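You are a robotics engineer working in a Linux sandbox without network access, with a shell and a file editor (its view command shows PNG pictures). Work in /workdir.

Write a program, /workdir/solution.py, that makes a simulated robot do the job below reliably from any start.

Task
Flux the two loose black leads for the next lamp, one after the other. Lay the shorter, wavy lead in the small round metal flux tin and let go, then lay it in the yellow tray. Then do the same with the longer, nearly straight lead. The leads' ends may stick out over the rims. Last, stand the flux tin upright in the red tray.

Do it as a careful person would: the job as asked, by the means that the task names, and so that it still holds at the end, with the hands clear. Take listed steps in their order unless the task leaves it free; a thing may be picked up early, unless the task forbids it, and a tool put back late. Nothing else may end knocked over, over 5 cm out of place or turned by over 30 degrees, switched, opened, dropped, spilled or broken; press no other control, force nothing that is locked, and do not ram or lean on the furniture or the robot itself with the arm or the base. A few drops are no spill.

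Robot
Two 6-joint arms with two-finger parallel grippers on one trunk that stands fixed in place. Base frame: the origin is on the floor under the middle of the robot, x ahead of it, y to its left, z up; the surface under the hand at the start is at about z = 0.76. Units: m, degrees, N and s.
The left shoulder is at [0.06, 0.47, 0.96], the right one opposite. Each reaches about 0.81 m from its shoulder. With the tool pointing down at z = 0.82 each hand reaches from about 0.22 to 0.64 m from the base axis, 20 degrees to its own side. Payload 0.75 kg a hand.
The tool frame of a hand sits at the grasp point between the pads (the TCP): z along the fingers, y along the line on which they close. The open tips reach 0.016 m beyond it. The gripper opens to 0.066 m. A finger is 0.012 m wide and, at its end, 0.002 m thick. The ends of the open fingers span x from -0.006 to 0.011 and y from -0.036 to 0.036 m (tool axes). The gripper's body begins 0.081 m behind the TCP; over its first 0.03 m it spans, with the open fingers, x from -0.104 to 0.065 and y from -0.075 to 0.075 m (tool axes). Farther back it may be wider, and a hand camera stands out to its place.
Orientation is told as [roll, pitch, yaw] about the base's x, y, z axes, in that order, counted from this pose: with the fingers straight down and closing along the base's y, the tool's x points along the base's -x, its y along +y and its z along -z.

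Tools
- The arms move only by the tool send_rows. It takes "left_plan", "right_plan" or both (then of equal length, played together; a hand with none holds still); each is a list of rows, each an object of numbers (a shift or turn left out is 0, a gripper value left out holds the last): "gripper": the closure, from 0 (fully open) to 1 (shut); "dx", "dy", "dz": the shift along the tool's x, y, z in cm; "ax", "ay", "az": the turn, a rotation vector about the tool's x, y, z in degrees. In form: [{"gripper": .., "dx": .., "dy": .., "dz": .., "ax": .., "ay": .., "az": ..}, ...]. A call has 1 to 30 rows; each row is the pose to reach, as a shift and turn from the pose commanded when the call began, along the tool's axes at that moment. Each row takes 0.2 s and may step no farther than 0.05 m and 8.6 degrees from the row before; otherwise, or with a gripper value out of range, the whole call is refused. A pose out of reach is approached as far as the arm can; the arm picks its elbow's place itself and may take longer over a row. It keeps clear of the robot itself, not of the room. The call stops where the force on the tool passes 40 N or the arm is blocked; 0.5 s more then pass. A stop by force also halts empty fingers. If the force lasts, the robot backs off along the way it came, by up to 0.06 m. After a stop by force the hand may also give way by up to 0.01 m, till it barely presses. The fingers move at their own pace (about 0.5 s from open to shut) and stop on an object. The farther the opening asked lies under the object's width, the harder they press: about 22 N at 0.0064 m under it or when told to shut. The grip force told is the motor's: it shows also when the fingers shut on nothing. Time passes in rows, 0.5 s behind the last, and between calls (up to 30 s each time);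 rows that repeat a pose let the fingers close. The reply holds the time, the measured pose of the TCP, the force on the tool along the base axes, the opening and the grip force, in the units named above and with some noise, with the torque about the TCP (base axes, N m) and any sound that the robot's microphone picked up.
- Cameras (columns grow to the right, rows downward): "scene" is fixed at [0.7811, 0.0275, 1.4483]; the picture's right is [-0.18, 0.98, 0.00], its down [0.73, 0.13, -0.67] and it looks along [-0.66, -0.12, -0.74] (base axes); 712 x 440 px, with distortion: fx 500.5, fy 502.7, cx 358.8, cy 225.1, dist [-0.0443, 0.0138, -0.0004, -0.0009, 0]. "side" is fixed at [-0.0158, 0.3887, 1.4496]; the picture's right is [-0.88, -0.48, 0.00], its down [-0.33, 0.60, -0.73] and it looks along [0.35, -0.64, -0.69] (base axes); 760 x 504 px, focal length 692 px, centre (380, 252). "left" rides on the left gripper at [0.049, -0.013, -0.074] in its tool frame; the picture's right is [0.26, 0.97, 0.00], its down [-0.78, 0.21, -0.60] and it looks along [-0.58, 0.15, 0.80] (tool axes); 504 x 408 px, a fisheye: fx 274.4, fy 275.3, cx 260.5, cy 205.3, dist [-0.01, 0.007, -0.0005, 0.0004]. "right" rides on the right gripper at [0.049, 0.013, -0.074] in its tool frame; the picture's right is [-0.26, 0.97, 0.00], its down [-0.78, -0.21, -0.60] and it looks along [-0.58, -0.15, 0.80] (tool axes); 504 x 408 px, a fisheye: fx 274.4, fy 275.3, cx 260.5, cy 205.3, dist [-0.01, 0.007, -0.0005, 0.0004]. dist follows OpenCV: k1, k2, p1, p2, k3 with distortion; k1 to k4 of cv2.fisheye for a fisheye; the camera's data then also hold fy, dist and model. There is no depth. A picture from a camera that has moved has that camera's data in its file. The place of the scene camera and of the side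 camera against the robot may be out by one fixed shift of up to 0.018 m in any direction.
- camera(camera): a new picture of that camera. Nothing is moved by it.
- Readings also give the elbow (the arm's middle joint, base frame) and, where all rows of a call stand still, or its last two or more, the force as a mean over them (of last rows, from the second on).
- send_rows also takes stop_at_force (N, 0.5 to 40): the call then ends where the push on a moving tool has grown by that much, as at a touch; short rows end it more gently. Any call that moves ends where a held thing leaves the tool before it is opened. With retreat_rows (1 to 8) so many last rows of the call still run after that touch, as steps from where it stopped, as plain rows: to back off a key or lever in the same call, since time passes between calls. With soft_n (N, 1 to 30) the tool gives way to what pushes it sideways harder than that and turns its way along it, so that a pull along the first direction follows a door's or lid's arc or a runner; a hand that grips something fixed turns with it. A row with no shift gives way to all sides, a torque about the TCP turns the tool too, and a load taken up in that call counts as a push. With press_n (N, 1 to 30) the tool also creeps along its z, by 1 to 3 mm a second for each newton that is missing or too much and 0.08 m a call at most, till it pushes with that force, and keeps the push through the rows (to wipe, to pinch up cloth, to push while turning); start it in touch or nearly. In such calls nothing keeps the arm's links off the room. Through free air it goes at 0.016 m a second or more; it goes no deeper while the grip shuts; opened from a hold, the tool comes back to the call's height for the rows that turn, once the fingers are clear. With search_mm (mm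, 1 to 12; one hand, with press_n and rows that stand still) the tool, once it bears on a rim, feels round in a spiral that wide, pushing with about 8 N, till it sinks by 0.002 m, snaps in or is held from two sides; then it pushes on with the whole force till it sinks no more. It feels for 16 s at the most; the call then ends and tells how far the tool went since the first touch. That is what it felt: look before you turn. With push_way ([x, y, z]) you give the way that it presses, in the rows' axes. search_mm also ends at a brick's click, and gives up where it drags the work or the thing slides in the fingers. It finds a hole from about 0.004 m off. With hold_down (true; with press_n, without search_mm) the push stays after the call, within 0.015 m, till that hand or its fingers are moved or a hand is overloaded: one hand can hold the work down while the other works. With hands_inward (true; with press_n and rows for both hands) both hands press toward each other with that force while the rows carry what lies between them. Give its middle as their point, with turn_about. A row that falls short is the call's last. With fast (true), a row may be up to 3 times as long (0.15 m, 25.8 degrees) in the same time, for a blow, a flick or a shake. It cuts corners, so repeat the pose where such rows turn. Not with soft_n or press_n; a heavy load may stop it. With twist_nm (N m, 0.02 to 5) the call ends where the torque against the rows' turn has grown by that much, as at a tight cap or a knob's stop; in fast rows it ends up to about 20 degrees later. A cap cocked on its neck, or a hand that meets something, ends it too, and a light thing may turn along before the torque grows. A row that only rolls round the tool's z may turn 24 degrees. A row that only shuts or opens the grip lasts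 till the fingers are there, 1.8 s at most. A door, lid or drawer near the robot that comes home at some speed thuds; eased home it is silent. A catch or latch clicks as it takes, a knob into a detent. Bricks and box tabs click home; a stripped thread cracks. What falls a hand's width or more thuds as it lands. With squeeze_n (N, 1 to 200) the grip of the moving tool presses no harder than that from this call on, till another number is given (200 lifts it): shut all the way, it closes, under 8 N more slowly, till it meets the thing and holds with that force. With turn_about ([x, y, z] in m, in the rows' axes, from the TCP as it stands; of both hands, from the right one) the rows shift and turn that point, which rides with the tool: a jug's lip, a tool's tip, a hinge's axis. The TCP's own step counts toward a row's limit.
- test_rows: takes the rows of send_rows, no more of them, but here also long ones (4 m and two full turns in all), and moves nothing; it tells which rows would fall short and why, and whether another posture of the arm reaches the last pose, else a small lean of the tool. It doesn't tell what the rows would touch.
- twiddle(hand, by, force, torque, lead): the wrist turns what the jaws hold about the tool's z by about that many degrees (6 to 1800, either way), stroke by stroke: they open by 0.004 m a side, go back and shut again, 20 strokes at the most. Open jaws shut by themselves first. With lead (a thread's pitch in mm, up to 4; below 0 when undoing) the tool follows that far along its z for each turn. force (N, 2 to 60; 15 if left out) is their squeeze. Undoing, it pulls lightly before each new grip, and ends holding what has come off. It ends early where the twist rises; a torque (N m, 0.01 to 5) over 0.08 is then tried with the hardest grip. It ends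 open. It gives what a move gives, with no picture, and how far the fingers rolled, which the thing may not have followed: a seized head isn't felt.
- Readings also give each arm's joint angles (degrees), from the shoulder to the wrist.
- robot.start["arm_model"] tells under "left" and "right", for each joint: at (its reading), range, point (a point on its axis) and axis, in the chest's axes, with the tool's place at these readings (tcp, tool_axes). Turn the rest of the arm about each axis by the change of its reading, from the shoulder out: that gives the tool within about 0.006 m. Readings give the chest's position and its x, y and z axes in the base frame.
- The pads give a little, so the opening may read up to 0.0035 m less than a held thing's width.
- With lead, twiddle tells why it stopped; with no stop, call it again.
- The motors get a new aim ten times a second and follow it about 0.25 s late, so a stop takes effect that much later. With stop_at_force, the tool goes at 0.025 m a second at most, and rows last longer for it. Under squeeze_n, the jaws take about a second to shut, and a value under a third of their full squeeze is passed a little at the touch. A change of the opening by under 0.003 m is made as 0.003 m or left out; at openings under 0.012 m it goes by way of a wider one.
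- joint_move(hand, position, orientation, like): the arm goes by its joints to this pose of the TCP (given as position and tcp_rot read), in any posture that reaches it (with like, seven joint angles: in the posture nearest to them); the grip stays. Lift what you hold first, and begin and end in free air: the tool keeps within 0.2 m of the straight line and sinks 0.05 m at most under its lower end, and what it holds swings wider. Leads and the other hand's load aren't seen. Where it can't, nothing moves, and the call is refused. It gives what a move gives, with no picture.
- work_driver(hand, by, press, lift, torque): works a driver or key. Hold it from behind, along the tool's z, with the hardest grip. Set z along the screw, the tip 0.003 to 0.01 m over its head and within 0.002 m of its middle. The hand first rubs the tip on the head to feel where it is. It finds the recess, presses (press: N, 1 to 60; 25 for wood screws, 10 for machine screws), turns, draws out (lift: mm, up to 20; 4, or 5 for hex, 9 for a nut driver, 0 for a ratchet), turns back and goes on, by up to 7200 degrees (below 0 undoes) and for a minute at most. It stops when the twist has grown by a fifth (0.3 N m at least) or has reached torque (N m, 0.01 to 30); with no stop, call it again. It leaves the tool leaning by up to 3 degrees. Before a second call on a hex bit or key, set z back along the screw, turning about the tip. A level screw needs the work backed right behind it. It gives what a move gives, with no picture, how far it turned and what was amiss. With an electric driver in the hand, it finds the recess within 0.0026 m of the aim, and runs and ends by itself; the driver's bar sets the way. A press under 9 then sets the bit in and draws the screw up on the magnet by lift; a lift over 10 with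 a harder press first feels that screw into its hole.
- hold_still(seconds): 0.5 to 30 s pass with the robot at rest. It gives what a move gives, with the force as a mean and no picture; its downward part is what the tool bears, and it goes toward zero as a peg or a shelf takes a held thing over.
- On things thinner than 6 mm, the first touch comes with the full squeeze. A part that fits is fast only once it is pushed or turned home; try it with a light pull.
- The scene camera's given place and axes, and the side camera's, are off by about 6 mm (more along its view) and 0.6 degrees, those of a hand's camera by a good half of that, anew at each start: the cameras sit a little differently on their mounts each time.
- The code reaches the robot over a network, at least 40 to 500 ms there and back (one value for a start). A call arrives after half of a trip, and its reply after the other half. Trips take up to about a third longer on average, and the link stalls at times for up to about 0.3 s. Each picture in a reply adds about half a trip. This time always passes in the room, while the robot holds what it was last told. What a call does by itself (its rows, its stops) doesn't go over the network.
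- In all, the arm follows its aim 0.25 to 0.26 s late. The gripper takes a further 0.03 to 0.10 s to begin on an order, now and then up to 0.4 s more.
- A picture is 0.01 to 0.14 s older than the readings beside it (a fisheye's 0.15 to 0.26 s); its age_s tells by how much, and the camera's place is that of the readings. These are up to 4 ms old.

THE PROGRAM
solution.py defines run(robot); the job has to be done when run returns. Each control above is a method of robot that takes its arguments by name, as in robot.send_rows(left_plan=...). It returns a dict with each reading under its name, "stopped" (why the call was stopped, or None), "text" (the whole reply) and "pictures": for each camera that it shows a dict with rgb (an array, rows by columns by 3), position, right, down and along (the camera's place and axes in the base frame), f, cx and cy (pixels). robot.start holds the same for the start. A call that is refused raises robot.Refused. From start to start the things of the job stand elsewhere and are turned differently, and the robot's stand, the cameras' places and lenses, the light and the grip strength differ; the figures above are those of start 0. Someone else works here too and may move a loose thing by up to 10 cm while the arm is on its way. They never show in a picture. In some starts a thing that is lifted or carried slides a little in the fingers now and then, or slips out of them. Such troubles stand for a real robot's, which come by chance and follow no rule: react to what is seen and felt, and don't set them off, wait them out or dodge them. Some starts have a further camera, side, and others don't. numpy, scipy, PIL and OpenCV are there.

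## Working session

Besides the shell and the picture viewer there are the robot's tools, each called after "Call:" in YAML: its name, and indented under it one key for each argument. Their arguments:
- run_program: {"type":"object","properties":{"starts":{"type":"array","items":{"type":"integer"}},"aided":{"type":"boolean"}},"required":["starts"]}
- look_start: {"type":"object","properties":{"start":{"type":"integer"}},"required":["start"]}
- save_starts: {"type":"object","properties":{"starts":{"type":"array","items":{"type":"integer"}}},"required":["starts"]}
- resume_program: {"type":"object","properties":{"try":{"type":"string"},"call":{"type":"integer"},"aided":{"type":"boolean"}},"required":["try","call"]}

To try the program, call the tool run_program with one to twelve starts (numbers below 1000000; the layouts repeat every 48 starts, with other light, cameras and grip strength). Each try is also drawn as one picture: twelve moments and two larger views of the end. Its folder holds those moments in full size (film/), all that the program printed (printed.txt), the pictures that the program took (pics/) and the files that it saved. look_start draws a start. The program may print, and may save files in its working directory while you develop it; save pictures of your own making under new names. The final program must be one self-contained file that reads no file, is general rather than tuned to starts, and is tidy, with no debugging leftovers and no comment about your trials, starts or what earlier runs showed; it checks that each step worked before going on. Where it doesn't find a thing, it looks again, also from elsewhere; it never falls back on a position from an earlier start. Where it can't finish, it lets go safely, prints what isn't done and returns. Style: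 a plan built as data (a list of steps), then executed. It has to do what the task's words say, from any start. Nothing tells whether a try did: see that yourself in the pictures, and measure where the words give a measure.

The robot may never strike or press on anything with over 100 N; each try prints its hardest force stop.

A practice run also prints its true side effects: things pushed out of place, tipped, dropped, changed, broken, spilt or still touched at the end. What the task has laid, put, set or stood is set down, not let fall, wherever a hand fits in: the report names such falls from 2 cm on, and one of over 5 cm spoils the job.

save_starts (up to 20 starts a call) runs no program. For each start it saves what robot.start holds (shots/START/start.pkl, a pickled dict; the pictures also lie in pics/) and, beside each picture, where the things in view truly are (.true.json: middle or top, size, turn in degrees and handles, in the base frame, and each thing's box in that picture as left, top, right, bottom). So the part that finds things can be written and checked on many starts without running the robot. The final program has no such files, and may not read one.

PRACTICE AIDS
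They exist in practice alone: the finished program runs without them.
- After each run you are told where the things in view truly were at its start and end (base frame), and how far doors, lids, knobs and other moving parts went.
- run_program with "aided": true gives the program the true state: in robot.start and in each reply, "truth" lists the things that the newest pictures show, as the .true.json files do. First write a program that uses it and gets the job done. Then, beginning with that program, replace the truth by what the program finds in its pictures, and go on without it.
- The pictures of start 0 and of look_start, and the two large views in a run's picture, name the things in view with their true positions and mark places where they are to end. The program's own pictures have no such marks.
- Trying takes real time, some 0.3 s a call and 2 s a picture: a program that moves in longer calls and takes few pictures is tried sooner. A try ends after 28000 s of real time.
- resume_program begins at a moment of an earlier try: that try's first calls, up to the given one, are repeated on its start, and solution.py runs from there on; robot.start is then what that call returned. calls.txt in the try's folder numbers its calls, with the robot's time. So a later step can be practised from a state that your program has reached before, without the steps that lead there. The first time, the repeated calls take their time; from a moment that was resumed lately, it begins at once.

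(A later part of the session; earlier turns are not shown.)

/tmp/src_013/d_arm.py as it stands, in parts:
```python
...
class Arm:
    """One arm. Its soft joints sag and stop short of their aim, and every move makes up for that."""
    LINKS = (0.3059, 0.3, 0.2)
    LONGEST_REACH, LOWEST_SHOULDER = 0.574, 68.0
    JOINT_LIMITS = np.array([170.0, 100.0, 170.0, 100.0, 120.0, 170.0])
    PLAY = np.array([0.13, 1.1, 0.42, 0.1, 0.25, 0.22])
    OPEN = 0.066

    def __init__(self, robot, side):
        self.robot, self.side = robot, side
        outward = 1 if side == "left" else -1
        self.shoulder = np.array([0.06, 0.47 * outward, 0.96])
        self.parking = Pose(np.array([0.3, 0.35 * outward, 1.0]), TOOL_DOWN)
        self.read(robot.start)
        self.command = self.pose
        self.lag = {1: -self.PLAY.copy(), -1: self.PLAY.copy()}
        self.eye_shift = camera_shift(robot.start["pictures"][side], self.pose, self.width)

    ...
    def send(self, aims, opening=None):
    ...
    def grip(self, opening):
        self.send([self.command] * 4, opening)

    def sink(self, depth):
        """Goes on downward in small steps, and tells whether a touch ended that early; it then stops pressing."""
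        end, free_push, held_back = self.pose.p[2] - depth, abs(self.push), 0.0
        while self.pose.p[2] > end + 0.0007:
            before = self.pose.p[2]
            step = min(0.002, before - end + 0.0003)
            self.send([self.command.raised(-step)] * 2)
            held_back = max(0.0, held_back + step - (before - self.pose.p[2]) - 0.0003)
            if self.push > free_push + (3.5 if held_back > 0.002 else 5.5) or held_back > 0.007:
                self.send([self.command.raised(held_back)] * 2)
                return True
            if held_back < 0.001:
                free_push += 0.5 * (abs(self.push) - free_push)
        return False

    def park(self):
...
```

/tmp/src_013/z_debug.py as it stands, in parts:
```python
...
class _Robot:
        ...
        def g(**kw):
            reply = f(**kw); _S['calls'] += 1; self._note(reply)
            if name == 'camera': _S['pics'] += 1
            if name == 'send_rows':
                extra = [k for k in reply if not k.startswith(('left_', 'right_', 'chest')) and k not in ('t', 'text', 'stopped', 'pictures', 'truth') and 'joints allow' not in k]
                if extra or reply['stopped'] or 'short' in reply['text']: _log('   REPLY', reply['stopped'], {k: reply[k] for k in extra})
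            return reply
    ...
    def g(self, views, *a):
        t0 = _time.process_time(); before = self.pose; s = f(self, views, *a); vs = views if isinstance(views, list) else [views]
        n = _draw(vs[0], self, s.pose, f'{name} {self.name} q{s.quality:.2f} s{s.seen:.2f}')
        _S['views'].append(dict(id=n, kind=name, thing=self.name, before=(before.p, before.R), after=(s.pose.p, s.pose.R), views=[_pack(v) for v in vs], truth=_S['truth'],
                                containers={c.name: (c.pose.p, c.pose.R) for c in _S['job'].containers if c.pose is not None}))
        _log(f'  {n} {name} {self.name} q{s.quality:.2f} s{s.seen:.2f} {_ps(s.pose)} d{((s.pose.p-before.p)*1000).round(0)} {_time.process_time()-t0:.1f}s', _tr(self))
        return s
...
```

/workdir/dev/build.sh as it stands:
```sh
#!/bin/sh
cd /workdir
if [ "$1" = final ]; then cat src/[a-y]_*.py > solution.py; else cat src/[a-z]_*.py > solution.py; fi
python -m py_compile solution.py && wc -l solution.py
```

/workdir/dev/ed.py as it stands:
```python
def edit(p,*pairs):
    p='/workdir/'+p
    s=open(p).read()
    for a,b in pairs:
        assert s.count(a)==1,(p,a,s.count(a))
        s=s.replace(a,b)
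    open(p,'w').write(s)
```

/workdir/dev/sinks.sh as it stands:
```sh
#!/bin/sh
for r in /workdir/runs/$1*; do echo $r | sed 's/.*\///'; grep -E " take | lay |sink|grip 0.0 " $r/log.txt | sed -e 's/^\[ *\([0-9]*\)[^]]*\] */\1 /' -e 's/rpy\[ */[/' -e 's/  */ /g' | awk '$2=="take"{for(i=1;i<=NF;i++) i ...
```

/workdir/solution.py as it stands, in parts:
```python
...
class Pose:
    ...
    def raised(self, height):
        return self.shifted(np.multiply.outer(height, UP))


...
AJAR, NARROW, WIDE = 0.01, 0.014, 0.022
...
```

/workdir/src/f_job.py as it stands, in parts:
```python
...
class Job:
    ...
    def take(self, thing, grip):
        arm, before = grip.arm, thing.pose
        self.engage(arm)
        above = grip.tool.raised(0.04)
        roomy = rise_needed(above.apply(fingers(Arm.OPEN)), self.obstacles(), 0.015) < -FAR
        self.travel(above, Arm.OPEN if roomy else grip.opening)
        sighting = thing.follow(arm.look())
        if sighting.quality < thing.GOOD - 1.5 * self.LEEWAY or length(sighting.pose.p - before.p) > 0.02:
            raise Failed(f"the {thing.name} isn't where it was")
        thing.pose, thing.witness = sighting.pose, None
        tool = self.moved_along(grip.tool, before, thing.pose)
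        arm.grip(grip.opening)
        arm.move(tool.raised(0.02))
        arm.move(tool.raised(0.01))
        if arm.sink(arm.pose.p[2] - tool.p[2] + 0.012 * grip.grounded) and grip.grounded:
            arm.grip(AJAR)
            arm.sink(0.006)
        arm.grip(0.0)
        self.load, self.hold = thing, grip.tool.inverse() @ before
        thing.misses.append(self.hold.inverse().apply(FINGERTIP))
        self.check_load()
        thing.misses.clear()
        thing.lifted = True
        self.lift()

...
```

Call:
run_program:
  starts: [16,17,19,20,23,24]
  aided: true

```text
start 16: the program ran to its end; ended at 724 s after 371 calls; force stops 1, the hardest at 40 N; side effects: none; picture: runs/014_start16/film.png
truly, at the start (base frame, m): threaded housing wire middle [0.302, 0.11, 0.765], turned 109.0 degrees; flux tin middle [0.295, -0.035, 0.771], turned -130.0 degrees; yellow parts tray middle [0.43, 0.078, 0.774], turned -95.0 degrees; connector lead middle [0.381, -0.24, 0.762], turned 136.0 degrees; red scrap tray middle [0.51, -0.08, 0.774], turned -90.0 degrees; board offcut middle [0.331, 0.213, 0.761], turned -124.0 degrees; board offcut middle [0.322, 0.231, 0.761], turned -96.0 degrees; board offcut middle [0.299, 0.249, 0.761], turned 173.0 degrees; insulation scrap middle [0.342, 0.262, 0.761], turned -122.0 degrees; insulation scrap middle [0.302, 0.277, 0.761], turned -144.0 degrees; long-nose pliers middle [0.524, 0.227, 0.766], turned -90.0 degrees; long-nose pliers handle middle [0.49, 0.235, 0.766], turned to 0.0 degrees (shut 14.0, open 0.0); wire stripper handle middle [0.347, 0.311, 0.765], turned to -0.0 degrees (shut 38.0, open 0.0); wire stripper middle [0.412, 0.312, 0.764], turned -88.0 degrees; bag of black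 screws middle [0.474, 0.285, 0.773]; board offcut middle [0.323, 0.327, 0.761], turned -176.0 degrees
truly, at the end (base frame, m): threaded housing wire middle [0.425, 0.062, 0.769], turned -54.0 degrees; flux tin middle [0.514, -0.085, 0.775], turned 179.0 degrees; yellow parts tray middle [0.423, 0.062, 0.774], turned -93.0 degrees; connector lead middle [0.427, 0.056, 0.787], turned 175.0 degrees; red scrap tray middle [0.511, -0.081, 0.774], turned -89.0 degrees; insulation scrap middle [0.328, 0.354, 0.761], turned -70.0 degrees; board offcut middle [0.323, 0.327, 0.761], turned -176.0 degrees; wire stripper handle middle [0.347, 0.311, 0.765], turned to -0.0 degrees (shut 38.0, open 0.0); led strip middle [0.311, 0.439, 0.764], turned -88.0 degrees; led strip middle [0.302, 0.44, 0.763], turned 94.0 degrees; led strip middle [0.328, 0.452, 0.766], turned -90.0 degrees; insulation scrap middle [0.342, 0.262, 0.761], turned -122.0 degrees; board offcut middle [0.299, 0.249, 0.761], turned 173.0 degrees; led strip middle [0.293, 0.47, 0.761], turned -90.0 degrees; led strip middle [0.337, 0.483, 0.766], turned -90.0 degrees; board offcut middle [0.322, 0.231, 0.761], turned -96.0 degrees
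truly, parts that move: long-nose pliers handle turns from 14 (shut) to 0 (open) degrees: 0 at the start, 0 to 0 on the way, 0 at the end; wire stripper handle turns from 38 (shut) to 0 (open) degrees: -0 at the start, -0 to -0 on the way, -0 at the end; fan switch turns from -11 (shut) to 11 (open) degrees: -11 at the start, -11 to -11 on the way, -11 at the end; fan rotor turns from 0 (shut) to 360 (open) degrees: 0.1 at the start, 0.1 to 0.1 on the way, 0.1 at the end; solder reel turns from 0 (shut) to 360 (open) degrees: -0 at the start, -0 to -0 on the way, -0 at the end; tester switch turns from -11 (shut) to 11 (open) degrees: -11 at the start, -11 to -11 on the way, -11 at the end; tester clamp arm turns from 0 (shut) to 105 (open) degrees: 105 at the start, 105 to 105 on the way, 105 at the end
Taking the straight lead into the flux tin: the right arm was stopped: stopped in row 1 (right hand): the force on the tool passed its limit at 40 N (the readings are from after the stop); the commanded pose is now the measured one.
All done.
calls 371 pics 61 t 723.9 real 848

start 17: the program ran to its end; ended at 598 s after 350 calls; force stops 0; side effects: parts tray was pushed out of place; picture: runs/014_start17/film.png
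truly, at the start (base frame, m): threaded housing wire middle [0.264, 0.1, 0.765], turned 70.0 degrees; flux tin middle [0.288, -0.039, 0.771], turned -51.0 degrees; yellow parts tray middle [0.456, 0.081, 0.774], turned -28.0 degrees; connector lead middle [0.338, -0.219, 0.762], turned 53.0 degrees; red scrap tray middle [0.51, -0.08, 0.774], turned -90.0 degrees; board offcut middle [0.331, 0.213, 0.761], turned -124.0 degrees; board offcut middle [0.322, 0.231, 0.761], turned -96.0 degrees; board offcut middle [0.299, 0.249, 0.761], turned 173.0 degrees; insulation scrap middle [0.342, 0.262, 0.761], turned -122.0 degrees; insulation scrap middle [0.302, 0.277, 0.761], turned -144.0 degrees; tester switch middle [0.592, -0.26, 0.786], turned to -11.0 degrees (shut -11.0, open 11.0); wire stripper handle middle [0.347, 0.311, 0.765], turned to -0.0 degrees (shut 38.0, open 0.0); board offcut middle [0.323, 0.327, 0.761], turned -176.0 degrees; long-nose pliers middle [0.524, 0.227, 0.766], turned -90.0 degrees; wire stripper middle [0.412, 0.312, 0.764], turned -88.0 degrees; long-nose pliers handle middle [0.49, 0.235, 0.766], turned to 0.0 degrees (shut 14.0, open 0.0)
truly, at the end (base frame, m): threaded housing wire middle [0.522, 0.118, 0.769], turned -69.0 degrees; flux tin middle [0.513, -0.082, 0.775], turned -109.0 degrees; yellow parts tray middle [0.518, 0.11, 0.774], turned -43.0 degrees; connector lead middle [0.521, 0.098, 0.79], turned 98.0 degrees; red scrap tray middle [0.512, -0.08, 0.774], turned -90.0 degrees; board offcut middle [0.323, 0.327, 0.761], turned -176.0 degrees; wire stripper handle middle [0.347, 0.311, 0.765], turned to -0.0 degrees (shut 38.0, open 0.0); led strip middle [0.311, 0.439, 0.764], turned -88.0 degrees; led strip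 middle [0.302, 0.44, 0.763], turned 94.0 degrees; led strip middle [0.328, 0.452, 0.766], turned -90.0 degrees; insulation scrap middle [0.342, 0.262, 0.761], turned -122.0 degrees; board offcut middle [0.299, 0.249, 0.761], turned 173.0 degrees; led strip middle [0.293, 0.47, 0.761], turned -90.0 degrees; board offcut middle [0.322, 0.231, 0.761], turned -96.0 degrees; wire stripper middle [0.412, 0.312, 0.764], turned -88.0 degrees; led strip middle [0.337, 0.483, 0.766], turned -90.0 degrees
truly, parts that move: tester switch turns from -11 (shut) to 11 (open) degrees: -11 at the start, -11 to -11 on the way, -11 at the end; wire stripper handle turns from 38 (shut) to 0 (open) degrees: -0 at the start, -0 to -0 on the way, -0 at the end; long-nose pliers handle turns from 14 (shut) to 0 (open) degrees: 0 at the start, 0 to 0 on the way, -0 at the end; fan switch turns from -11 (shut) to 11 (open) degrees: -11 at the start, -11 to -11 on the way, -11 at the end; fan rotor turns from 0 (shut) to 360 (open) degrees: 0.1 at the start, 0.1 to 0.1 on the way, 0.1 at the end; solder reel turns from 0 (shut) to 360 (open) degrees: -0 at the start, -0 to -0 on the way, -0 at the end; tester clamp arm turns from 0 (shut) to 105 (open) degrees: 105 at the start, 105 to 105 on the way, 105 at the end
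All done.
calls 350 pics 59 t 598.0 real 776

start 19: the program ran to its end; ended at 585 s after 340 calls; force stops 0; side effects: none; picture: runs/014_start19/film.png
truly, at the start (base frame, m): threaded housing wire middle [0.275, 0.056, 0.765], turned -116.0 degrees; flux tin middle [0.285, -0.084, 0.771], turned -39.0 degrees; yellow parts tray middle [0.515, 0.053, 0.774], turned 6.0 degrees; connector lead middle [0.321, -0.183, 0.762], turned 34.0 degrees; red scrap tray middle [0.51, -0.13, 0.774], turned -90.0 degrees; board offcut middle [0.331, 0.163, 0.761], turned -124.0 degrees; board offcut middle [0.322, 0.181, 0.761], turned -96.0 degrees; board offcut middle [0.299, 0.199, 0.761], turned 173.0 degrees; long-nose pliers middle [0.524, 0.177, 0.766], turned -90.0 degrees; long-nose pliers handle middle [0.49, 0.185, 0.766], turned to 0.0 degrees (shut 14.0, open 0.0); wire stripper handle middle [0.347, 0.261, 0.765], turned to -0.0 degrees (shut 38.0, open 0.0); wire stripper middle [0.412, 0.262, 0.764], turned -88.0 degrees; bag of black screws middle [0.474, 0.235, 0.773]; board offcut middle [0.323, 0.277, 0.761], turned -176.0 degrees; bag of nylon washers middle [0.519, 0.276, 0.777]; insulating tape roll middle [0.578, 0.261, 0.768], turned -90.0 degrees
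truly, at the end (base frame, m): threaded housing wire middle [0.507, 0.063, 0.769], turned 42.0 degrees; flux tin middle [0.51, -0.15, 0.775], turned -94.0 degrees; yellow parts tray middle [0.511, 0.062, 0.774], turned 5.0 degrees; connector lead middle [0.507, 0.051, 0.786], turned 103.0 degrees; red scrap tray middle [0.51, -0.14, 0.774], turned -89.0 degrees; led strip middle [0.312, 0.389, 0.764], turned -88.0 degrees; led strip middle [0.302, 0.39, 0.763], turned 94.0 degrees; led strip middle [0.328, 0.402, 0.766], turned -90.0 degrees; soldering iron middle [0.476, 0.5, 0.861], turned 52.0 degrees; led strip middle [0.293, 0.42, 0.761], turned -90.0 degrees; led strip middle [0.337, 0.433, 0.766], turned -90.0 degrees; led strip middle [0.368, 0.419, 0.765], turned 106.0 degrees; board offcut middle [0.323, 0.277, 0.761], turned -176.0 degrees; led strip middle [0.353, 0.428, 0.763], turned 89.0 degrees; wire stripper handle middle [0.347, 0.261, 0.765], turned to -0.0 degrees (shut 38.0, open 0.0); led strip middle [0.366, 0.431, 0.761], turned -90.0 degrees
truly, parts that move: long-nose pliers handle turns from 14 (shut) to 0 (open) degrees: 0 at the start, 0 to 0 on the way, 0 at the end; wire stripper handle turns from 38 (shut) to 0 (open) degrees: -0 at the start, -0 to -0 on the way, -0 at the end; solder reel turns from 0 (shut) to 360 (open) degrees: -0 at the start, -0 to -0 on the way, -0 at the end; fan switch turns from -11 (shut) to 11 (open) degrees: -11 at the start, -11 to -11 on the way, -11 at the end; fan rotor turns from 0 (shut) to 360 (open) degrees: 0.1 at the start, 0.1 to 0.1 on the way, 0.1 at the end; tester switch turns from -11 (shut) to 11 (open) degrees: -11 at the start, -11 to -11 on the way, -11 at the end; tester clamp arm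 turns from 0 (shut) to 105 (open) degrees: 105 at the start, 105 to 105 on the way, 105 at the end
All done.
calls 340 pics 55 t 584.7 real 756

start 20: the program ran to its end; ended at 653 s after 339 calls; force stops 0; side effects: none; picture: runs/014_start20/film.png
truly, at the start (base frame, m): threaded housing wire middle [0.325, 0.122, 0.765], turned 81.0 degrees; flux tin middle [0.297, -0.03, 0.771], turned -132.0 degrees; yellow parts tray middle [0.436, 0.085, 0.774], turned -94.0 degrees; connector lead middle [0.364, -0.237, 0.762], turned 175.0 degrees; red scrap tray middle [0.46, -0.08, 0.774], turned -90.0 degrees; board offcut middle [0.281, 0.213, 0.761], turned -124.0 degrees; board offcut middle [0.272, 0.231, 0.761], turned -96.0 degrees; long-nose pliers middle [0.474, 0.227, 0.766], turned -90.0 degrees; long-nose pliers handle middle [0.44, 0.235, 0.766], turned to 0.0 degrees (shut 14.0, open 0.0); board offcut middle [0.249, 0.249, 0.761], turned 173.0 degrees; bag of black screws middle [0.424, 0.285, 0.773]; wire stripper middle [0.362, 0.312, 0.764], turned -88.0 degrees; wire stripper handle middle [0.297, 0.311, 0.765], turned to -0.0 degrees (shut 38.0, open 0.0); board offcut middle [0.273, 0.327, 0.761], turned -176.0 degrees; insulation scrap middle [0.245, 0.32, 0.761], turned -178.0 degrees; insulation scrap middle [0.266, 0.333, 0.761], turned -170.0 degrees
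truly, at the end (base frame, m): threaded housing wire middle [0.434, 0.076, 0.769], turned 125.0 degrees; flux tin middle [0.461, -0.069, 0.775], turned -160.0 degrees; yellow parts tray middle [0.435, 0.079, 0.774], turned -94.0 degrees; connector lead middle [0.443, 0.08, 0.786], turned -158.0 degrees; red scrap tray middle [0.461, -0.073, 0.774], turned -90.0 degrees; wire stripper handle middle [0.297, 0.311, 0.765], turned to -0.0 degrees (shut 38.0, open 0.0); board offcut middle [0.273, 0.327, 0.761], turned -176.0 degrees; insulation scrap middle [0.259, 0.362, 0.761], turned -107.0 degrees; soldering iron middle [0.426, 0.55, 0.861], turned 52.0 degrees; wire stripper middle [0.362, 0.312, 0.764], turned -88.0 degrees; led strip middle [0.262, 0.439, 0.764], turned -88.0 degrees; led strip middle [0.278, 0.452, 0.766], turned -90.0 degrees; led strip middle [0.252, 0.44, 0.763], turned 94.0 degrees; led strip middle [0.319, 0.469, 0.765], turned 106.0 degrees; board offcut middle [0.249, 0.249, 0.761], turned 173.0 degrees; led strip middle [0.303, 0.478, 0.763], turned 89.0 degrees
truly, parts that move: long-nose pliers handle turns from 14 (shut) to 0 (open) degrees: 0 at the start, 0 to 0 on the way, 0 at the end; wire stripper handle turns from 38 (shut) to 0 (open) degrees: -0 at the start, -0 to -0 on the way, -0 at the end; fan rotor turns from 0 (shut) to 360 (open) degrees: 0.1 at the start, 0.1 to 0.1 on the way, 0.1 at the end; fan switch turns from -11 (shut) to 11 (open) degrees: -11 at the start, -11 to -11 on the way, -11 at the end; tester switch turns from -11 (shut) to 11 (open) degrees: -11 at the start, -11 to -11 on the way, -11 at the end; solder reel turns from 0 (shut) to 360 (open) degrees: -0 at the start, -0 to -0 on the way, -0 at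 the end; tester clamp arm turns from 0 (shut) to 105 (open) degrees: 105 at the start, 105 to 105 on the way, 105 at the end
All done.
calls 339 pics 55 t 652.4 real 899

start 23: the program ran to its end; ended at 758 s after 407 calls; force stops 0; side effects: none; picture: runs/014_start23/film.png
truly, at the start (base frame, m): threaded housing wire middle [0.302, 0.011, 0.765], turned 97.0 degrees; flux tin middle [0.314, -0.201, 0.771], turned 171.0 degrees; yellow parts tray middle [0.4, 0.043, 0.774], turned -174.0 degrees; connector lead middle [0.249, -0.201, 0.762], turned 110.0 degrees; red scrap tray middle [0.443, -0.097, 0.774], turned -7.0 degrees; board offcut middle [0.281, 0.163, 0.761], turned -124.0 degrees; board offcut middle [0.272, 0.181, 0.761], turned -96.0 degrees; board offcut middle [0.249, 0.199, 0.761], turned 173.0 degrees; insulation scrap middle [0.292, 0.212, 0.761], turned -122.0 degrees; tester switch middle [0.542, -0.31, 0.786], turned to -11.0 degrees (shut -11.0, open 11.0); insulation scrap middle [0.252, 0.227, 0.761], turned -144.0 degrees; wire stripper handle middle [0.297, 0.261, 0.765], turned to -0.0 degrees (shut 38.0, open 0.0); long-nose pliers handle middle [0.44, 0.185, 0.766], turned to 0.0 degrees (shut 14.0, open 0.0); long-nose pliers middle [0.474, 0.177, 0.766], turned -90.0 degrees; wire stripper middle [0.362, 0.262, 0.764], turned -88.0 degrees; board offcut middle [0.273, 0.277, 0.761], turned -176.0 degrees
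truly, at the end (base frame, m): threaded housing wire middle [0.404, 0.021, 0.769], turned 163.0 degrees; flux tin middle [0.446, -0.092, 0.775], turned -176.0 degrees; yellow parts tray middle [0.402, 0.028, 0.774], turned -171.0 degrees; connector lead middle [0.418, 0.019, 0.783], turned 175.0 degrees; red scrap tray middle [0.445, -0.096, 0.774], turned -7.0 degrees; soldering iron middle [0.426, 0.5, 0.861], turned 52.0 degrees; led strip middle [0.278, 0.402, 0.766], turned -90.0 degrees; led strip middle [0.262, 0.389, 0.764], turned -88.0 degrees; led strip middle [0.252, 0.39, 0.763], turned 94.0 degrees; led strip middle [0.318, 0.419, 0.765], turned 106.0 degrees; led strip middle [0.287, 0.433, 0.766], turned -90.0 degrees; led strip middle [0.303, 0.428, 0.763], turned 89.0 degrees; wire stripper handle middle [0.297, 0.261, 0.765], turned to -0.0 degrees (shut 38.0, open 0.0); board offcut middle [0.273, 0.277, 0.761], turned -176.0 degrees; led strip middle [0.278, 0.428, 0.762], turned -91.0 degrees; led strip middle [0.316, 0.431, 0.761], turned -90.0 degrees
truly, parts that move: tester switch turns from -11 (shut) to 11 (open) degrees: -11 at the start, -11 to -11 on the way, -11 at the end; wire stripper handle turns from 38 (shut) to 0 (open) degrees: -0 at the start, -0 to -0 on the way, -0 at the end; long-nose pliers handle turns from 14 (shut) to 0 (open) degrees: 0 at the start, 0 to 0 on the way, 0 at the end; solder reel turns from 0 (shut) to 360 (open) degrees: -0 at the start, -0 to -0 on the way, -0 at the end; fan switch turns from -11 (shut) to 11 (open) degrees: -11 at the start, -11 to -11 on the way, -11 at the end; fan rotor turns from 0 (shut) to 360 (open) degrees: 0.1 at the start, 0.1 to 0.1 on the way, 0.1 at the end; tester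 clamp arm turns from 0 (shut) to 105 (open) degrees: 105 at the start, 105 to 105 on the way, 105 at the end
Taking the straight lead into the yellow tray: the straight lead isn't in the fingers.
All done.
calls 407 pics 84 t 757.7 real 925

start 24: the program ran to its end; ended at 745 s after 430 calls; force stops 3, the hardest at 53 N; side effects: none; picture: runs/014_start24/film.png
truly, at the start (base frame, m): threaded housing wire middle [0.298, 0.095, 0.763], turned -167.0 degrees; flux tin middle [0.324, -0.037, 0.771], turned 162.0 degrees; yellow parts tray middle [0.464, 0.089, 0.774], turned -79.0 degrees; connector lead middle [0.292, -0.287, 0.762], turned 139.0 degrees; red scrap tray middle [0.489, -0.148, 0.774], turned 109.0 degrees; board offcut middle [0.331, 0.213, 0.761], turned -124.0 degrees; board offcut middle [0.322, 0.231, 0.761], turned -96.0 degrees; board offcut middle [0.299, 0.249, 0.761], turned 173.0 degrees; tester switch middle [0.592, -0.26, 0.786], turned to -11.0 degrees (shut -11.0, open 11.0); wire stripper handle middle [0.347, 0.311, 0.765], turned to -0.0 degrees (shut 38.0, open 0.0); long-nose pliers handle middle [0.49, 0.235, 0.766], turned to 0.0 degrees (shut 14.0, open 0.0); long-nose pliers middle [0.524, 0.227, 0.766], turned -90.0 degrees; wire stripper middle [0.412, 0.312, 0.764], turned -88.0 degrees; board offcut middle [0.323, 0.327, 0.761], turned -176.0 degrees; bag of black screws middle [0.474, 0.285, 0.773]; fan switch middle [0.504, -0.42, 0.776], turned to -11.0 degrees (shut -11.0, open 11.0)
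truly, at the end (base frame, m): threaded housing wire middle [0.464, 0.082, 0.769], turned -109.0 degrees; flux tin middle [0.513, -0.133, 0.775], turned 106.0 degrees; yellow parts tray middle [0.468, 0.085, 0.774], turned -80.0 degrees; connector lead middle [0.488, 0.066, 0.783], turned 152.0 degrees; red scrap tray middle [0.517, -0.138, 0.774], turned 90.0 degrees; board offcut middle [0.323, 0.327, 0.761], turned -176.0 degrees; wire stripper handle middle [0.347, 0.311, 0.765], turned to -0.0 degrees (shut 38.0, open 0.0); led strip middle [0.312, 0.439, 0.764], turned -88.0 degrees; led strip middle [0.302, 0.44, 0.763], turned 94.0 degrees; led strip middle [0.328, 0.452, 0.766], turned -90.0 degrees; board offcut middle [0.299, 0.249, 0.761], turned 173.0 degrees; led strip middle [0.293, 0.47, 0.761], turned -90.0 degrees; led strip middle [0.328, 0.478, 0.762], turned -91.0 degrees; led strip middle [0.337, 0.483, 0.766], turned -90.0 degrees; board offcut middle [0.322, 0.231, 0.761], turned -96.0 degrees; led strip middle [0.369, 0.469, 0.765], turned 106.0 degrees
truly, parts that move: tester switch turns from -11 (shut) to 11 (open) degrees: -11 at the start, -11 to -11 on the way, -11 at the end; wire stripper handle turns from 38 (shut) to 0 (open) degrees: -0 at the start, -0 to -0 on the way, -0 at the end; long-nose pliers handle turns from 14 (shut) to 0 (open) degrees: 0 at the start, 0 to 0 on the way, 0 at the end; fan switch turns from -11 (shut) to 11 (open) degrees: -11 at the start, -11 to -11 on the way, -11 at the end; fan rotor turns from 0 (shut) to 360 (open) degrees: 0.1 at the start, 0.1 to 0.1 on the way, 0.1 at the end; solder reel turns from 0 (shut) to 360 (open) degrees: -0 at the start, -0 to -0 on the way, -0 at the end; tester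 clamp arm turns from 0 (shut) to 105 (open) degrees: 105 at the start, 105 to 105 on the way, 105 at the end
Taking the straight lead into the flux tin: the right arm was stopped: stopped in row 1 (right hand): the force on the tool passed its limit at 50 N (the readings are from after the stop); the commanded pose is now the measured one.
Taking the straight lead into the flux tin: the right arm was stopped: stopped in row 1 (right hand): the force on the tool passed its limit at 53 N (the readings are from after the stop); the commanded pose is now the measured one.
Taking the straight lead into the flux tin: the right arm was stopped: stopped in row 1 (right hand): the force on the tool passed its limit at 47 N (the readings are from after the stop); the commanded pose is now the measured one.
All done.
calls 430 pics 66 t 745.1 real 865
```

```bash
cd /workdir/dev; python audit.py 014 | cut -c1-520; python t24.py 014
```

```text
014_start16 w>f: Tl L Tr L ok d2 z26(0..52)|w>y: Tl [v13 f moved 9] L Tl [v16 y moved 16] L ok d2 z9(3..15)|s>f: Tr !right arm was stopped:! Tr L Tr L ok d7 z15(1..28)|s>y: Tl L Tl L ok d7 z26(15..36)|f>r: Tr L Tr L ok d5 z15(4..27)|w>y: ok d2 z9(3..15)|s>y: ok d7 z27(19..35)
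014_start17 w>f: Tl L Tr [v09 f moved 6] L ok d6 z25(-1..52)|w>y: Tl v13q0.58 [v14 y moved 58] [v15 y moved 18] L Tl [v18 y moved 12] L ok d9 z10(4..16)|s>f: Tr L Tr L ok d5 z18(7..28)|s>y: Tl L Tl L ok d12 z30(25..35)|f>r: Tr L Tr L ok d2 z15(4..27)|w>y: ok d9 z9(4..15)|s>y: ok d12 z30(25..35)
014_start19 w>f: Tr L Tr L ok d10 z25(0..51)|w>y: Tl L [v13 y moved 10] Tl [v15 y moved 7] L ok d5 z9(3..15)|s>f: Tr L Tr v22q0.71 L ok d4 z18(8..28)|s>y: Tl [v28 r moved 9] L Tl L ok d12 z26(17..34)|f>r: Tr L Tr L ok d10 z15(4..27)|w>y: ok d4 z9(3..15)|s>y: ok d12 z26(17..34)
014_start20 w>f: [v02 f moved 58] Tl L Tl L ok d4 z27(0..53)|w>y: Tl L Tl [v16 y moved 9] L ok d3 z9(3..15)|s>f: Tr L Tr L ok d7 z15(1..28)|s>y: Tl L Tl L ok d8 z26(16..35)|f>r: Tr L Tr L [v39 r moved 5] ok d4 z15(4..27)|w>y: ok d3 z9(3..15)|s>y: ok d8 z26(16..35)
014_start23 w>f: Tr L Tr L ok d4 z27(0..53)|w>y: Tr [v11 f moved 9] L Tl [v15 y moved 12] L ok d7 z9(3..15)|s>f: Tr L Tr v22q0.73 L ok d4 z18(8..28)|s>y: Tr !straight isn't in fing! Tr L Tl L v34q0.69 ok d18 z23(4..42)|f>r: Tr L Tr L ok d4 z15(4..27)|w>y: ok d7 z9(3..15)|s>y: v43q0.70 v44q0.60 v45q0.72 v46q0.66 v47q-0.34 v48q0.70 v49q0.70 v50q0.68 ok d18 z23(4..42)
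014_start24 w>f: Tl L Tr [v09 f moved 10] L ok d1 z25(0..50)|w>y: Tl [v14 f moved 9] L Tl v16q0.70 [v17 y moved 5] L ok d4 z9(3..15)|s>f: Tr !right arm was stopped:! Tr !right arm was stopped:! Tr !right arm was stopped:! Tr L Tr L ok d1 z17(5..28)|s>y: Tl [v34 f moved 7] [v34 r moved 28] L Tl L ok d28 z23(4..42)|f>r: Tr L Tr L ok d6 z15(4..27)|w>y: ok d5 z9(4..15)|s>y: ok d28 z23(4..42)
('wavy', 'flux') 14s16v04 tip44 [27,50] a3 | 14s16v08 tip40 [30,71] a6 | 14s17v05 tip45 [36,54] a6 | 14s17v09 tip38 [33,66] a6 | 14s19v04 tip40 [23,46] a5 | 14s19v07 tip41 [23,83] a1 | 14s20v05 tip43 [33,52] a3 | 14s20v06 tip37 [31,49] a3 | 14s20v09 tip39 [33,62] a4 | 14s23v04 tip44 [34,55] a21 | 14s23v07 tip41 [30,49] a10 | 14s24v05 tip44 [32,54] a2 | 14s24v09 tip38 [24,73] a5
('wavy', 'yellow') 14s16v13 tip41 [26,80] a5 | 14s16v16 tip40 [22,62] a5 | 14s16v17 tip39 [20,61] a5 | 14s17v14 tip40 [12,60] a10 | 14s17v15 tip37 [20,55] a10 | 14s17v18 tip43 [26,68] a1 | 14s19v12 tip41 [27,62] a-2 | 14s19v15 tip44 [17,55] a14 | 14s20v13 tip40 [38,65] a11 | 14s20v16 tip42 [27,58] a7 | 14s23v11 tip43 [23,77] a5 | 14s23v15 tip46 [34,52] a2 | 14s23v16 tip45 [24,58] a2 | 14s24v14 tip37 [27,77] a-6 | 14s24v17 tip41 [22,57] a5
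('straight', 'flux') 14s16v23 tip43 [36,50] a9 | 14s16v24 tip43 [35,49] a9 | 14s16v27 tip44 [33,57] a8 | 14s17v22 tip42 [27,46] a9 | 14s17v25 tip40 [21,53] a8 | 14s19v19 tip41 [23,49] a9 | 14s19v20 tip42 [24,50] a9 | 14s19v23 tip40 [21,53] a8 | 14s20v20 tip45 [36,52] a8 | 14s20v21 tip41 [32,48] a8 | 14s20v24 tip41 [29,53] a8 | 14s23v20 tip40 [-1,44] a49 | 14s23v23 tip43 [27,54] a9 | 14s24v27 tip48 [14,53] a9 | 14s24v30 tip40 [27,55] a5
('straight', 'yellow') 14s16v31 tip40 [32,55] a20 | 14s16v34 tip41 [30,54] a9 | 14s17v29 tip40 [30,53] a5 | 14s17v30 tip39 [28,53] a5 | 14s17v33 tip40 [27,50] a16 | 14s19v27 tip41 [24,55] a4 | 14s19v28 tip37 [21,51] a4 | 14s19v31 tip42 [31,54] a27 | 14s20v28 tip40 [28,54] a9 | 14s20v31 tip38 [24,58] a27 | 14s23v28 tip55 [36,76] a5 | 14s23v29 tip52 [32,73] a5 | 14s23v33 tip51 [42,70] a0 | 14s24v34 tip40 [20,44] a7 | 14s24v37 tip41 [43,59] a26
('flux', 'red') 14s16v39 tip56 [40,66] a7 | 14s16v42 tip54 [45,68] a-6 | 14s17v37 tip60 [45,72] a11 | 14s17v40 tip58 [47,71] a-6 | 14s19v35 tip60 [44,69] a11 | 14s19v38 tip59 [50,74] a-2 | 14s20v35 tip57 [38,66] a14 | 14s20v38 tip57 [43,70] a-11 | 14s23v37 tip61 [44,71] a-17 | 14s23v40 tip58 [45,72] a-23 | 14s24v41 tip56 [42,68] a11 | 14s24v44 tip56 [45,70] a-20
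```

```bash
cd /workdir/dev; for s in 16 24; do grep -B9 -A1 "REPLY stopped" ../runs/014_start$s/log.txt | sed -e 's/  */ /g' -e 's/rpy\[ */[/g' -e 's/\. / /g' | cut -c1-200 | grep -v "^--" | head -48; echo; done
```

```text
[149 312.0] move r n=14 err [-0.3 3.1 -0.5] at (386,-201,849.4) [-0 1 -62.] q[ 39 34 89 1 57 100.]
[152 314.5] v19 examine straight lead q1.00 s1.00 (386,-242,762.5) [-0 2 -56.] d[ 9 -10 -0.] 0.5s TRUE [ 381 -240 762.] yaw 136.0 tilt 0 z [0.759, 0.765]
[152 314.5] take right cost 21.4 (392,-244,777.0) [0 0 -56.] open 0.022 grounded True anchor [ 1 4 -2.]
[153 324.4] move r n=7 err [-0.9 -0.7 -3 ] at (391,-245,814.0) [-0 0 -56.] q[34 35 96 0 49 89.]
[154 324.4] v20 follow straight lead q0.88 s0.91 (384,-242,762.5) [-0 2 -56.] d[-2 0 0.] 0.1s TRUE [ 381 -240 762.] yaw 136.0 tilt 0 z [0.759, 0.765]
[155 326.9] grip 0.022 -> 0.0218 push 4.7 z 813.3
[165 340.4] sink 21 touch=True tipz=758.6 786.4/5 784.9/6 783.5/5 781.9/5 780.4/5 778.5/5 775.7/6 775.6/13 775.6/10
[166 342.4] grip 0.01 -> 0.0115 push 15.5 z 775.5
[170 347.8] sink 6 touch=True tipz=758.5 775.5/16 775.5/17 775.5/19 775.5/24 775.5/15
[171 349.0] REPLY stopped in row 1 (right hand): the force on the tool passed its limit at 40 N (the readings are from after the stop); the commanded pose is now the measured one {'stops so far': '1, 
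[171 349.0] FAILED the right arm was stopped: stopped in row 1 (right hand): the force on the tool passed its limit at 40 N (the readings are from after the stop); the commanded pose is now the measur

[164 294.4] result True
[164 294.4] STEP the straight lead into the flux tin
[169 307.5] v19 examine straight lead q0.88 s1.00 (291,-292,762.0) [-0 4 -58.] d[-2 6 -1.] 0.5s TRUE [ 292 -287 762.] yaw 139.0 tilt 0 z [0.759, 0.765]
[169 307.5] take right cost 23.1 (288,-281,777.0) [0 0 123.] open 0.022 grounded True anchor [-7 4 -2.]
[172 323.5] v20 follow straight lead q0.88 s0.91 (293,-294,762.0) [-0 4 -59.] d[ 2 -2 -0.] 0.1s TRUE [ 292 -287 762.] yaw 139.0 tilt 0 z [0.759, 0.765]
[173 325.6] grip 0.022 -> 0.022 push 6.2 z 815.4
[182 336.2] sink 23 touch=True tipz=759.6 787.6/7 785.6/6 783.1/7 781.3/6 779.4/6 776.7/5 776.6/15 776.6/14
[183 337.9] grip 0.01 -> 0.0121 push 21.2 z 776.5
[186 341.3] sink 6 touch=True tipz=759.5 776.5/21 776.5/25 776.5/32 776.5/24
[187 342.3] REPLY stopped in row 1 (right hand): the force on the tool passed its limit at 50 N (the readings are from after the stop); the commanded pose is now the measured one {'stops so far': '1, 
[187 342.3] FAILED the right arm was stopped: stopped in row 1 (right hand): the force on the tool passed its limit at 50 N (the readings are from after the stop); the commanded pose is now the measur
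[203 367.1] REPLY None {'stops so far': '1, the hardest at 50 N'}
[204 368.3] REPLY None {'stops so far': '1, the hardest at 50 N'}
[205 369.4] REPLY None {'stops so far': '1, the hardest at 50 N'}
[205 369.4] sink 23 touch=True tipz=759.5 788.0/6 785.3/7 783.6/6 781.0/6 778.7/8 776.6/8 776.6/18 776.5/14
[206 371.1] REPLY None {'stops so far': '1, the hardest at 50 N'}
[206 371.1] grip 0.01 -> 0.011 push 20.9 z 776.4
[207 372.2] REPLY None {'stops so far': '1, the hardest at 50 N'}
[208 373.4] REPLY None {'stops so far': '1, the hardest at 50 N'}
[208 373.4] sink 6 touch=True tipz=759.4 776.4/21 776.4/31 776.4/24
[209 374.3] REPLY stopped in row 1 (right hand): the force on the tool passed its limit at 53 N (the readings are from after the stop); the commanded pose is now the measured one {'stops so far': '2, 
[209 374.3] FAILED the right arm was stopped: stopped in row 1 (right hand): the force on the tool passed its limit at 53 N (the readings are from after the stop); the commanded pose is now the measur
[225 398.9] REPLY None {'stops so far': '2, the hardest at 53 N'}
[226 400.0] REPLY None {'stops so far': '2, the hardest at 53 N'}
[227 401.1] REPLY None {'stops so far': '2, the hardest at 53 N'}
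[227 401.1] sink 22 touch=True tipz=759.5 787.5/7 785.1/6 782.8/7 780.5/7 778.5/6 776.6/9 776.6/18 776.5/11
[228 402.9] REPLY None {'stops so far': '2, the hardest at 53 N'}
[228 402.9] grip 0.01 -> 0.0117 push 22.9 z 776.3
[229 404.0] REPLY None {'stops so far': '2, the hardest at 53 N'}
[230 405.1] REPLY None {'stops so far': '2, the hardest at 53 N'}
[230 405.1] sink 6 touch=True tipz=759.3 776.3/23 776.3/30 776.3/26
[231 406.1] REPLY stopped in row 1 (right hand): the force on the tool passed its limit at 47 N (the readings are from after the stop); the commanded pose is now the measured one {'stops so far': '3, 
[231 406.1] FAILED the right arm was stopped: stopped in row 1 (right hand): the force on the tool passed its limit at 47 N (the readings are from after the stop); the commanded pose is now the measur
```

```bash
cd /workdir/dev; cat > t26.py <<'E'
import sys,glob,re
for d in sorted(sum((glob.glob('/workdir/runs/'+p+'*') for p in sys.argv[1].split(',')),[])):
    L=[l for l in open(d+'/log.txt') if re.search(r' take | sink | grip |FAILED',l)]
    for i,l in enumerate(L):
        if ' grip 0.01 ' in l:
            t=[x for x in L[:i] if ' take ' in x][-1]
            s1=L[i-1].split('tipz=')[1].split(); g=re.search(r'-> (\S+) push (\S+)',l); 
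            s2=L[i+1].split('tipz=')[1].split() if 'tipz' in L[i+1] else ['?']
            g2=re.search(r'-> (\S+) push (\S+)',L[i+2])
            f=lambda s:' '.join(x.split('/')[1] for x in s)
            print(d.split('/')[-1][1:].replace('_start','s').ljust(6),t.split(' take ')[1][0],'free',f(s1[-5:]).ljust(16),'ajar',g[1][3:],g[2].rjust(4),'|',f(s2[1:]).ljust(16),'dz %.1f'%(float(s1[0])-float(s2[0])) if s2[0]!='?' else '', (g2[1][3:],g2[2]) if g2 else 'STOP')
E
python t26.py 012,013,014
```

```text
12s10  r free 5 5 5 11 8       ajar 104  6.8 | 7 10 14 9        dz 0.5 ('036', '7.3')
12s10  r free 5 5 8 11 8       ajar 094  5.5 | 6 9 12 7         dz 0.1 ('025', '6.3')
12s12  r free 5 8 11 12 9      ajar 109  9.6 | 10 11 15 11      dz 0.1 ('051', '8.8')
12s12  r free 6 6 6 12 11      ajar 109 11.5 | 12 16 20 14      dz 0.0 ('027', '11.5')
12s18  r free 4 5 5 9 8        ajar 092  6.0 | 6 9 13 7         dz 0.2 ('032', '6.2')
12s18  r free 5 4 9 16 9       ajar 101  7.1 | 7 12 16 14       dz -0.1 ('031', '8.5')
12s22  l free 5 5 8 11 10      ajar 091  4.3 | 4 7 10 7         dz 1.1 ('026', '6.2')
12s22  r free 6 6 7 15 11      ajar 102  6.6 | 7 12 18 9        dz 0.6 ('026', '5.2')
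12s30  l free 6 5 7 15 9       ajar 096  4.5 | 4 9 15 7         dz 0.9 ('031', '5.2')
12s30  r free 6 6 11 18 14     ajar 115 19.8 | 20 26 20         dz 0.1 ('029', '14.1')
12s33  l free 7 6 8 17 12      ajar 104  4.9 | 5 13 6           dz 0.8 ('025', '4.8')
12s33  r free 7 7 6 14 11      ajar 104  7.6 | 8 15 10          dz 0.2 ('029', '9.6')
12s6   r free 5 6 10 11 10     ajar 103  6.5 | 6 9 11 9         dz 0.9 ('036', '6.7')
12s6   r free 7 6 6 13 10      ajar 108  7.4 | 7 15 9           dz 0.1 ('026', '10.3')
12s6   r free 6 5 8 12 10      ajar 094  6.7 | 7 10 14 9        dz 0.5 ('024', '5.1')
12s7   l free 6 6 11 17 11     ajar 101 10.3 | 10 12 14 8       dz 0.7 ('026', '4.4')
12s7   r free 5 5 10 16 13     ajar 113 17.1 | 17 21 29 17      dz 0.1 ('029', '13.0')
13s10  r free 5 4 9 12 9       ajar 097  6.8 | 7 9 12 10        dz 0.3 ('025', '8.7')
13s10  l free 6 6 8 10 7       ajar 101  5.6 | 6 7 10 7         dz 1.9 ('029', '4.6')
13s10  r free 4 5 6 9 9        ajar 101  6.1 | 6 9 11 7         dz 0.3 ('025', '7.0')
13s11  r free 5 8 11 12 9      ajar 113 11.3 | 11 14 15 12      dz 0.3 ('028', '11.0')
13s11  r free 5 6 9 14 11      ajar 097  7.3 | 7 15 11          dz 1.0 ('028', '7.9')
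13s13  l free 5 5 11 14 9      ajar 092  7.0 | 7 12 15 11       dz 0.3 ('03', '5.8')
13s13  r free 6 6 9 12 9       ajar 106  8.8 | 9 14 20 12       dz -0.1 ('03', '7.6')
13s14  l free 5 6 10 16 10     ajar 105  7.3 | 7 12 16 11       dz 0.2 ('027', '10.6')
13s14  r free 5 6 11 15 9      ajar 095  5.3 | 5 10 15 7        dz 0.2 ('03', '6.9')
13s14  r free 6 6 11 19 12     ajar 103  5.0 | 5 9 14 10        dz 0.1 ('03', '7.5')
13s15  l free 4 4 6 9 8        ajar 104  3.6 | 4 6 9 6          dz 0.0 ('029', '6.7')
13s15  r free 5 6 10 13 11     ajar 103  6.7 | 7 11 16 11       dz 0.1 ('025', '7.9')
13s15  r free 5 4 6 9 7        ajar 098  5.2 | 5 6 8 12 7       dz 0.1 ('029', '8.3')
13s15  r free 5 5 5 9 7        ajar 104  3.7 | 4 6 7 10 4       dz 0.0 ('025', '6.7')
13s29  l free 5 8 10 15 11     ajar 094  9.0 | 9 12 16 12       dz 0.5 ('028', '7.5')
13s29  l free 6 6 8 10 5       ajar 106  3.0 | 3 5 8 6          dz 1.2 ('025', '5.4')
13s29  r free 6 6 9 16 11      ajar 094  6.3 | 6 13 8           dz 0.4 ('03', '8.2')
13s8   l free 5 6 11 14 8      ajar 094  5.7 | 6 9 14 10        dz 0.9 ('029', '7.6')
13s8   r free 6 5 10 14 7      ajar 104  9.5 | 10 13 18 12      dz -0.1 ('029', '7.8')
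13s9   l free 5 6 8 13 11      ajar 106  8.9 | 9 11 18 8        dz 0.3 ('03', '6.9')
13s9   r free 6 6 9 13 13      ajar 106 10.1 | 10 14 18 12      dz 0.0 ('03', '13.7')
14s16  l free 6 6 6 11 8       ajar 096  6.6 | 7 10 15 10       dz 0.5 ('026', '9.1')
14s16  l free 7 7 8 12 5       ajar 106  3.7 | 4 6 8 5          dz 1.0 ('013', '4.6')
14s16  l free 5 4 6 9 7        ajar 093  3.6 | 4 5 8 6          dz 0.6 ('029', '5.7')
14s16  r free 5 5 6 13 10      ajar 115 15.5 | 16 17 19 24 15   dz 0.1 STOP
14s16  r free 4 5 9 12 8       ajar 096  7.0 | 7 11 15 10       dz 0.1 ('029', '6.8')
14s17  l free 5 6 8 11 8       ajar 104  5.1 | 5 11 12 7        dz 0.3 ('031', '6.5')
14s17  r free 5 6 9 10 7       ajar 092  6.1 | 6 10 10 7        dz 0.4 ('008', '5.2')
14s17  l free 5 6 8 8 4        ajar 101  4.4 | 4 5 8 8 5        dz 0.6 ('025', '3.3')
14s17  r free 6 6 9 12 10      ajar 104 10.2 | 10 14 20 12      dz 0.1 ('028', '9.4')
14s19  r free 5 8 10 12 11     ajar 092  7.8 | 8 11 12 9        dz 1.3 ('034', '7.1')
14s19  l free 5 5 6 9 7        ajar 102  4.2 | 4 5 6 8 9 4      dz 1.6 ('031', '3.5')
14s19  l free 6 7 7 9 6        ajar 092  3.4 | 3 6 8 5          dz 1.7 ('037', '4.7')
14s19  r free 6 7 10 15 11     ajar 112 10.9 | 11 14 17 11      dz 0.4 ('031', '11.1')
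14s20  l free 6 6 8 14 12      ajar 103 10.7 | 11 13 16 12      dz 0.7 ('029', '9.1')
14s20  l free 6 6 8 10 7       ajar 097  4.0 | 4 5 9 6          dz 2.1 ('033', '5.6')
14s20  l free 4 5 8 10 8       ajar 103  7.4 | 7 10 11 8        dz 0.2 ('035', '6.2')
14s20  r free 6 10 11 17 11    ajar 121 11.8 | 12 16 21 15      dz 0.1 ('031', '12.7')
14s23  r free 5 5 7 10 7       ajar 103  4.3 | 4 6 9 6          dz 0.6 ('03', '4.8')
14s23  r free 6 6 9 13 10      ajar 103  5.0 | 5 8 13 7         dz 0.6 ('03', '5.6')
14s23  l free 6 5 7 10 6       ajar 103  5.4 | 5 8 10 8         dz 0.9 ('03', '5.3')
14s23  r free 7 7 12 21 14     ajar 11 15.2 | 15 21 15         dz 0.2 ('027', '13.2')
14s24  l free 6 6 11 16 11     ajar 101  8.2 | 8 10 14 10       dz 0.7 ('026', '9.3')
14s24  r free 5 6 9 11 6       ajar 095  5.4 | 5 8 12 7         dz 0.6 ('026', '5.6')
14s24  l free 7 6 8 10 6       ajar 095  6.1 | 6 7 8 12 6       dz 0.8 ('029', '7.1')
14s24  l free 6 7 9 11 6       ajar 099  5.1 | 5 8 9 7          dz 0.0 ('024', '7.8')
14s24  r free 6 6 5 15 14      ajar 121 21.2 | 21 25 32 24      dz 0.1 STOP
14s24  r free 6 8 8 18 14      ajar 11 20.9 | 21 31 24         dz 0.1 STOP
14s24  r free 7 6 9 18 11      ajar 117 22.9 | 23 30 26         dz 0.2 STOP
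14s24  r free 6 6 7 15 13      ajar 103  9.7 | 10 14 21 13      dz 0.5 ('029', '9.9')
```

```bash
cd /workdir; cat > /tmp/e5.py <<'E'
import sys; sys.path.insert(0,'/workdir/dev')
from ed import edit
edit('src/d_arm.py',
('''        end, free_push, held_back = self.pose.p[2] - depth, abs(self.push), 0.0
''','''        end, self.free_push, held_back = self.pose.p[2] - depth, abs(self.push), 0.0
'''),
('''            if self.push > free_push + (3.5 if held_back > 0.002 else 5.5) or held_back > 0.007:
                self.send([self.command.raised(held_back)] * 2)
                return True
            if held_back < 0.001:
                free_push += 0.5 * (abs(self.push) - free_push)
        return False
''','''            if self.push > self.free_push + (3.5 if held_back > 0.002 else 5.5) or held_back > 0.007:
                self.send([self.command.raised(held_back)] * 2)
                self.ease()
                return True
            if held_back < 0.001:
                self.free_push += 0.5 * (abs(self.push) - self.free_push)
        return False

    def ease(self):
        """Backs off till the push that is read is hardly more than the joints' friction gave in free air."""
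        for _ in range(5):
            if self.push > self.free_push + 2:
                self.send([self.command.raised((self.push - self.free_push) / self.STIFFNESS)] * 2)
'''),
('''    OPEN = 0.066
''','''    OPEN, STIFFNESS = 0.066, 3000.0
'''),
('''        self.command = self.pose
        self.lag''','''        self.command, self.free_push = self.pose, 0.0
        self.lag'''))
edit('src/f_job.py',('''            arm.grip(AJAR)
            arm.sink(0.006)
''','''            arm.grip(AJAR)
            arm.ease()
            arm.sink(0.006)
'''))
E
python /tmp/e5.py; sh dev/build.sh; printf '\nLead.CLEARANCE = 0.075\nTin.CLEARANCE = 0.07\n' >> solution.py
```

```text
1448 solution.py
```

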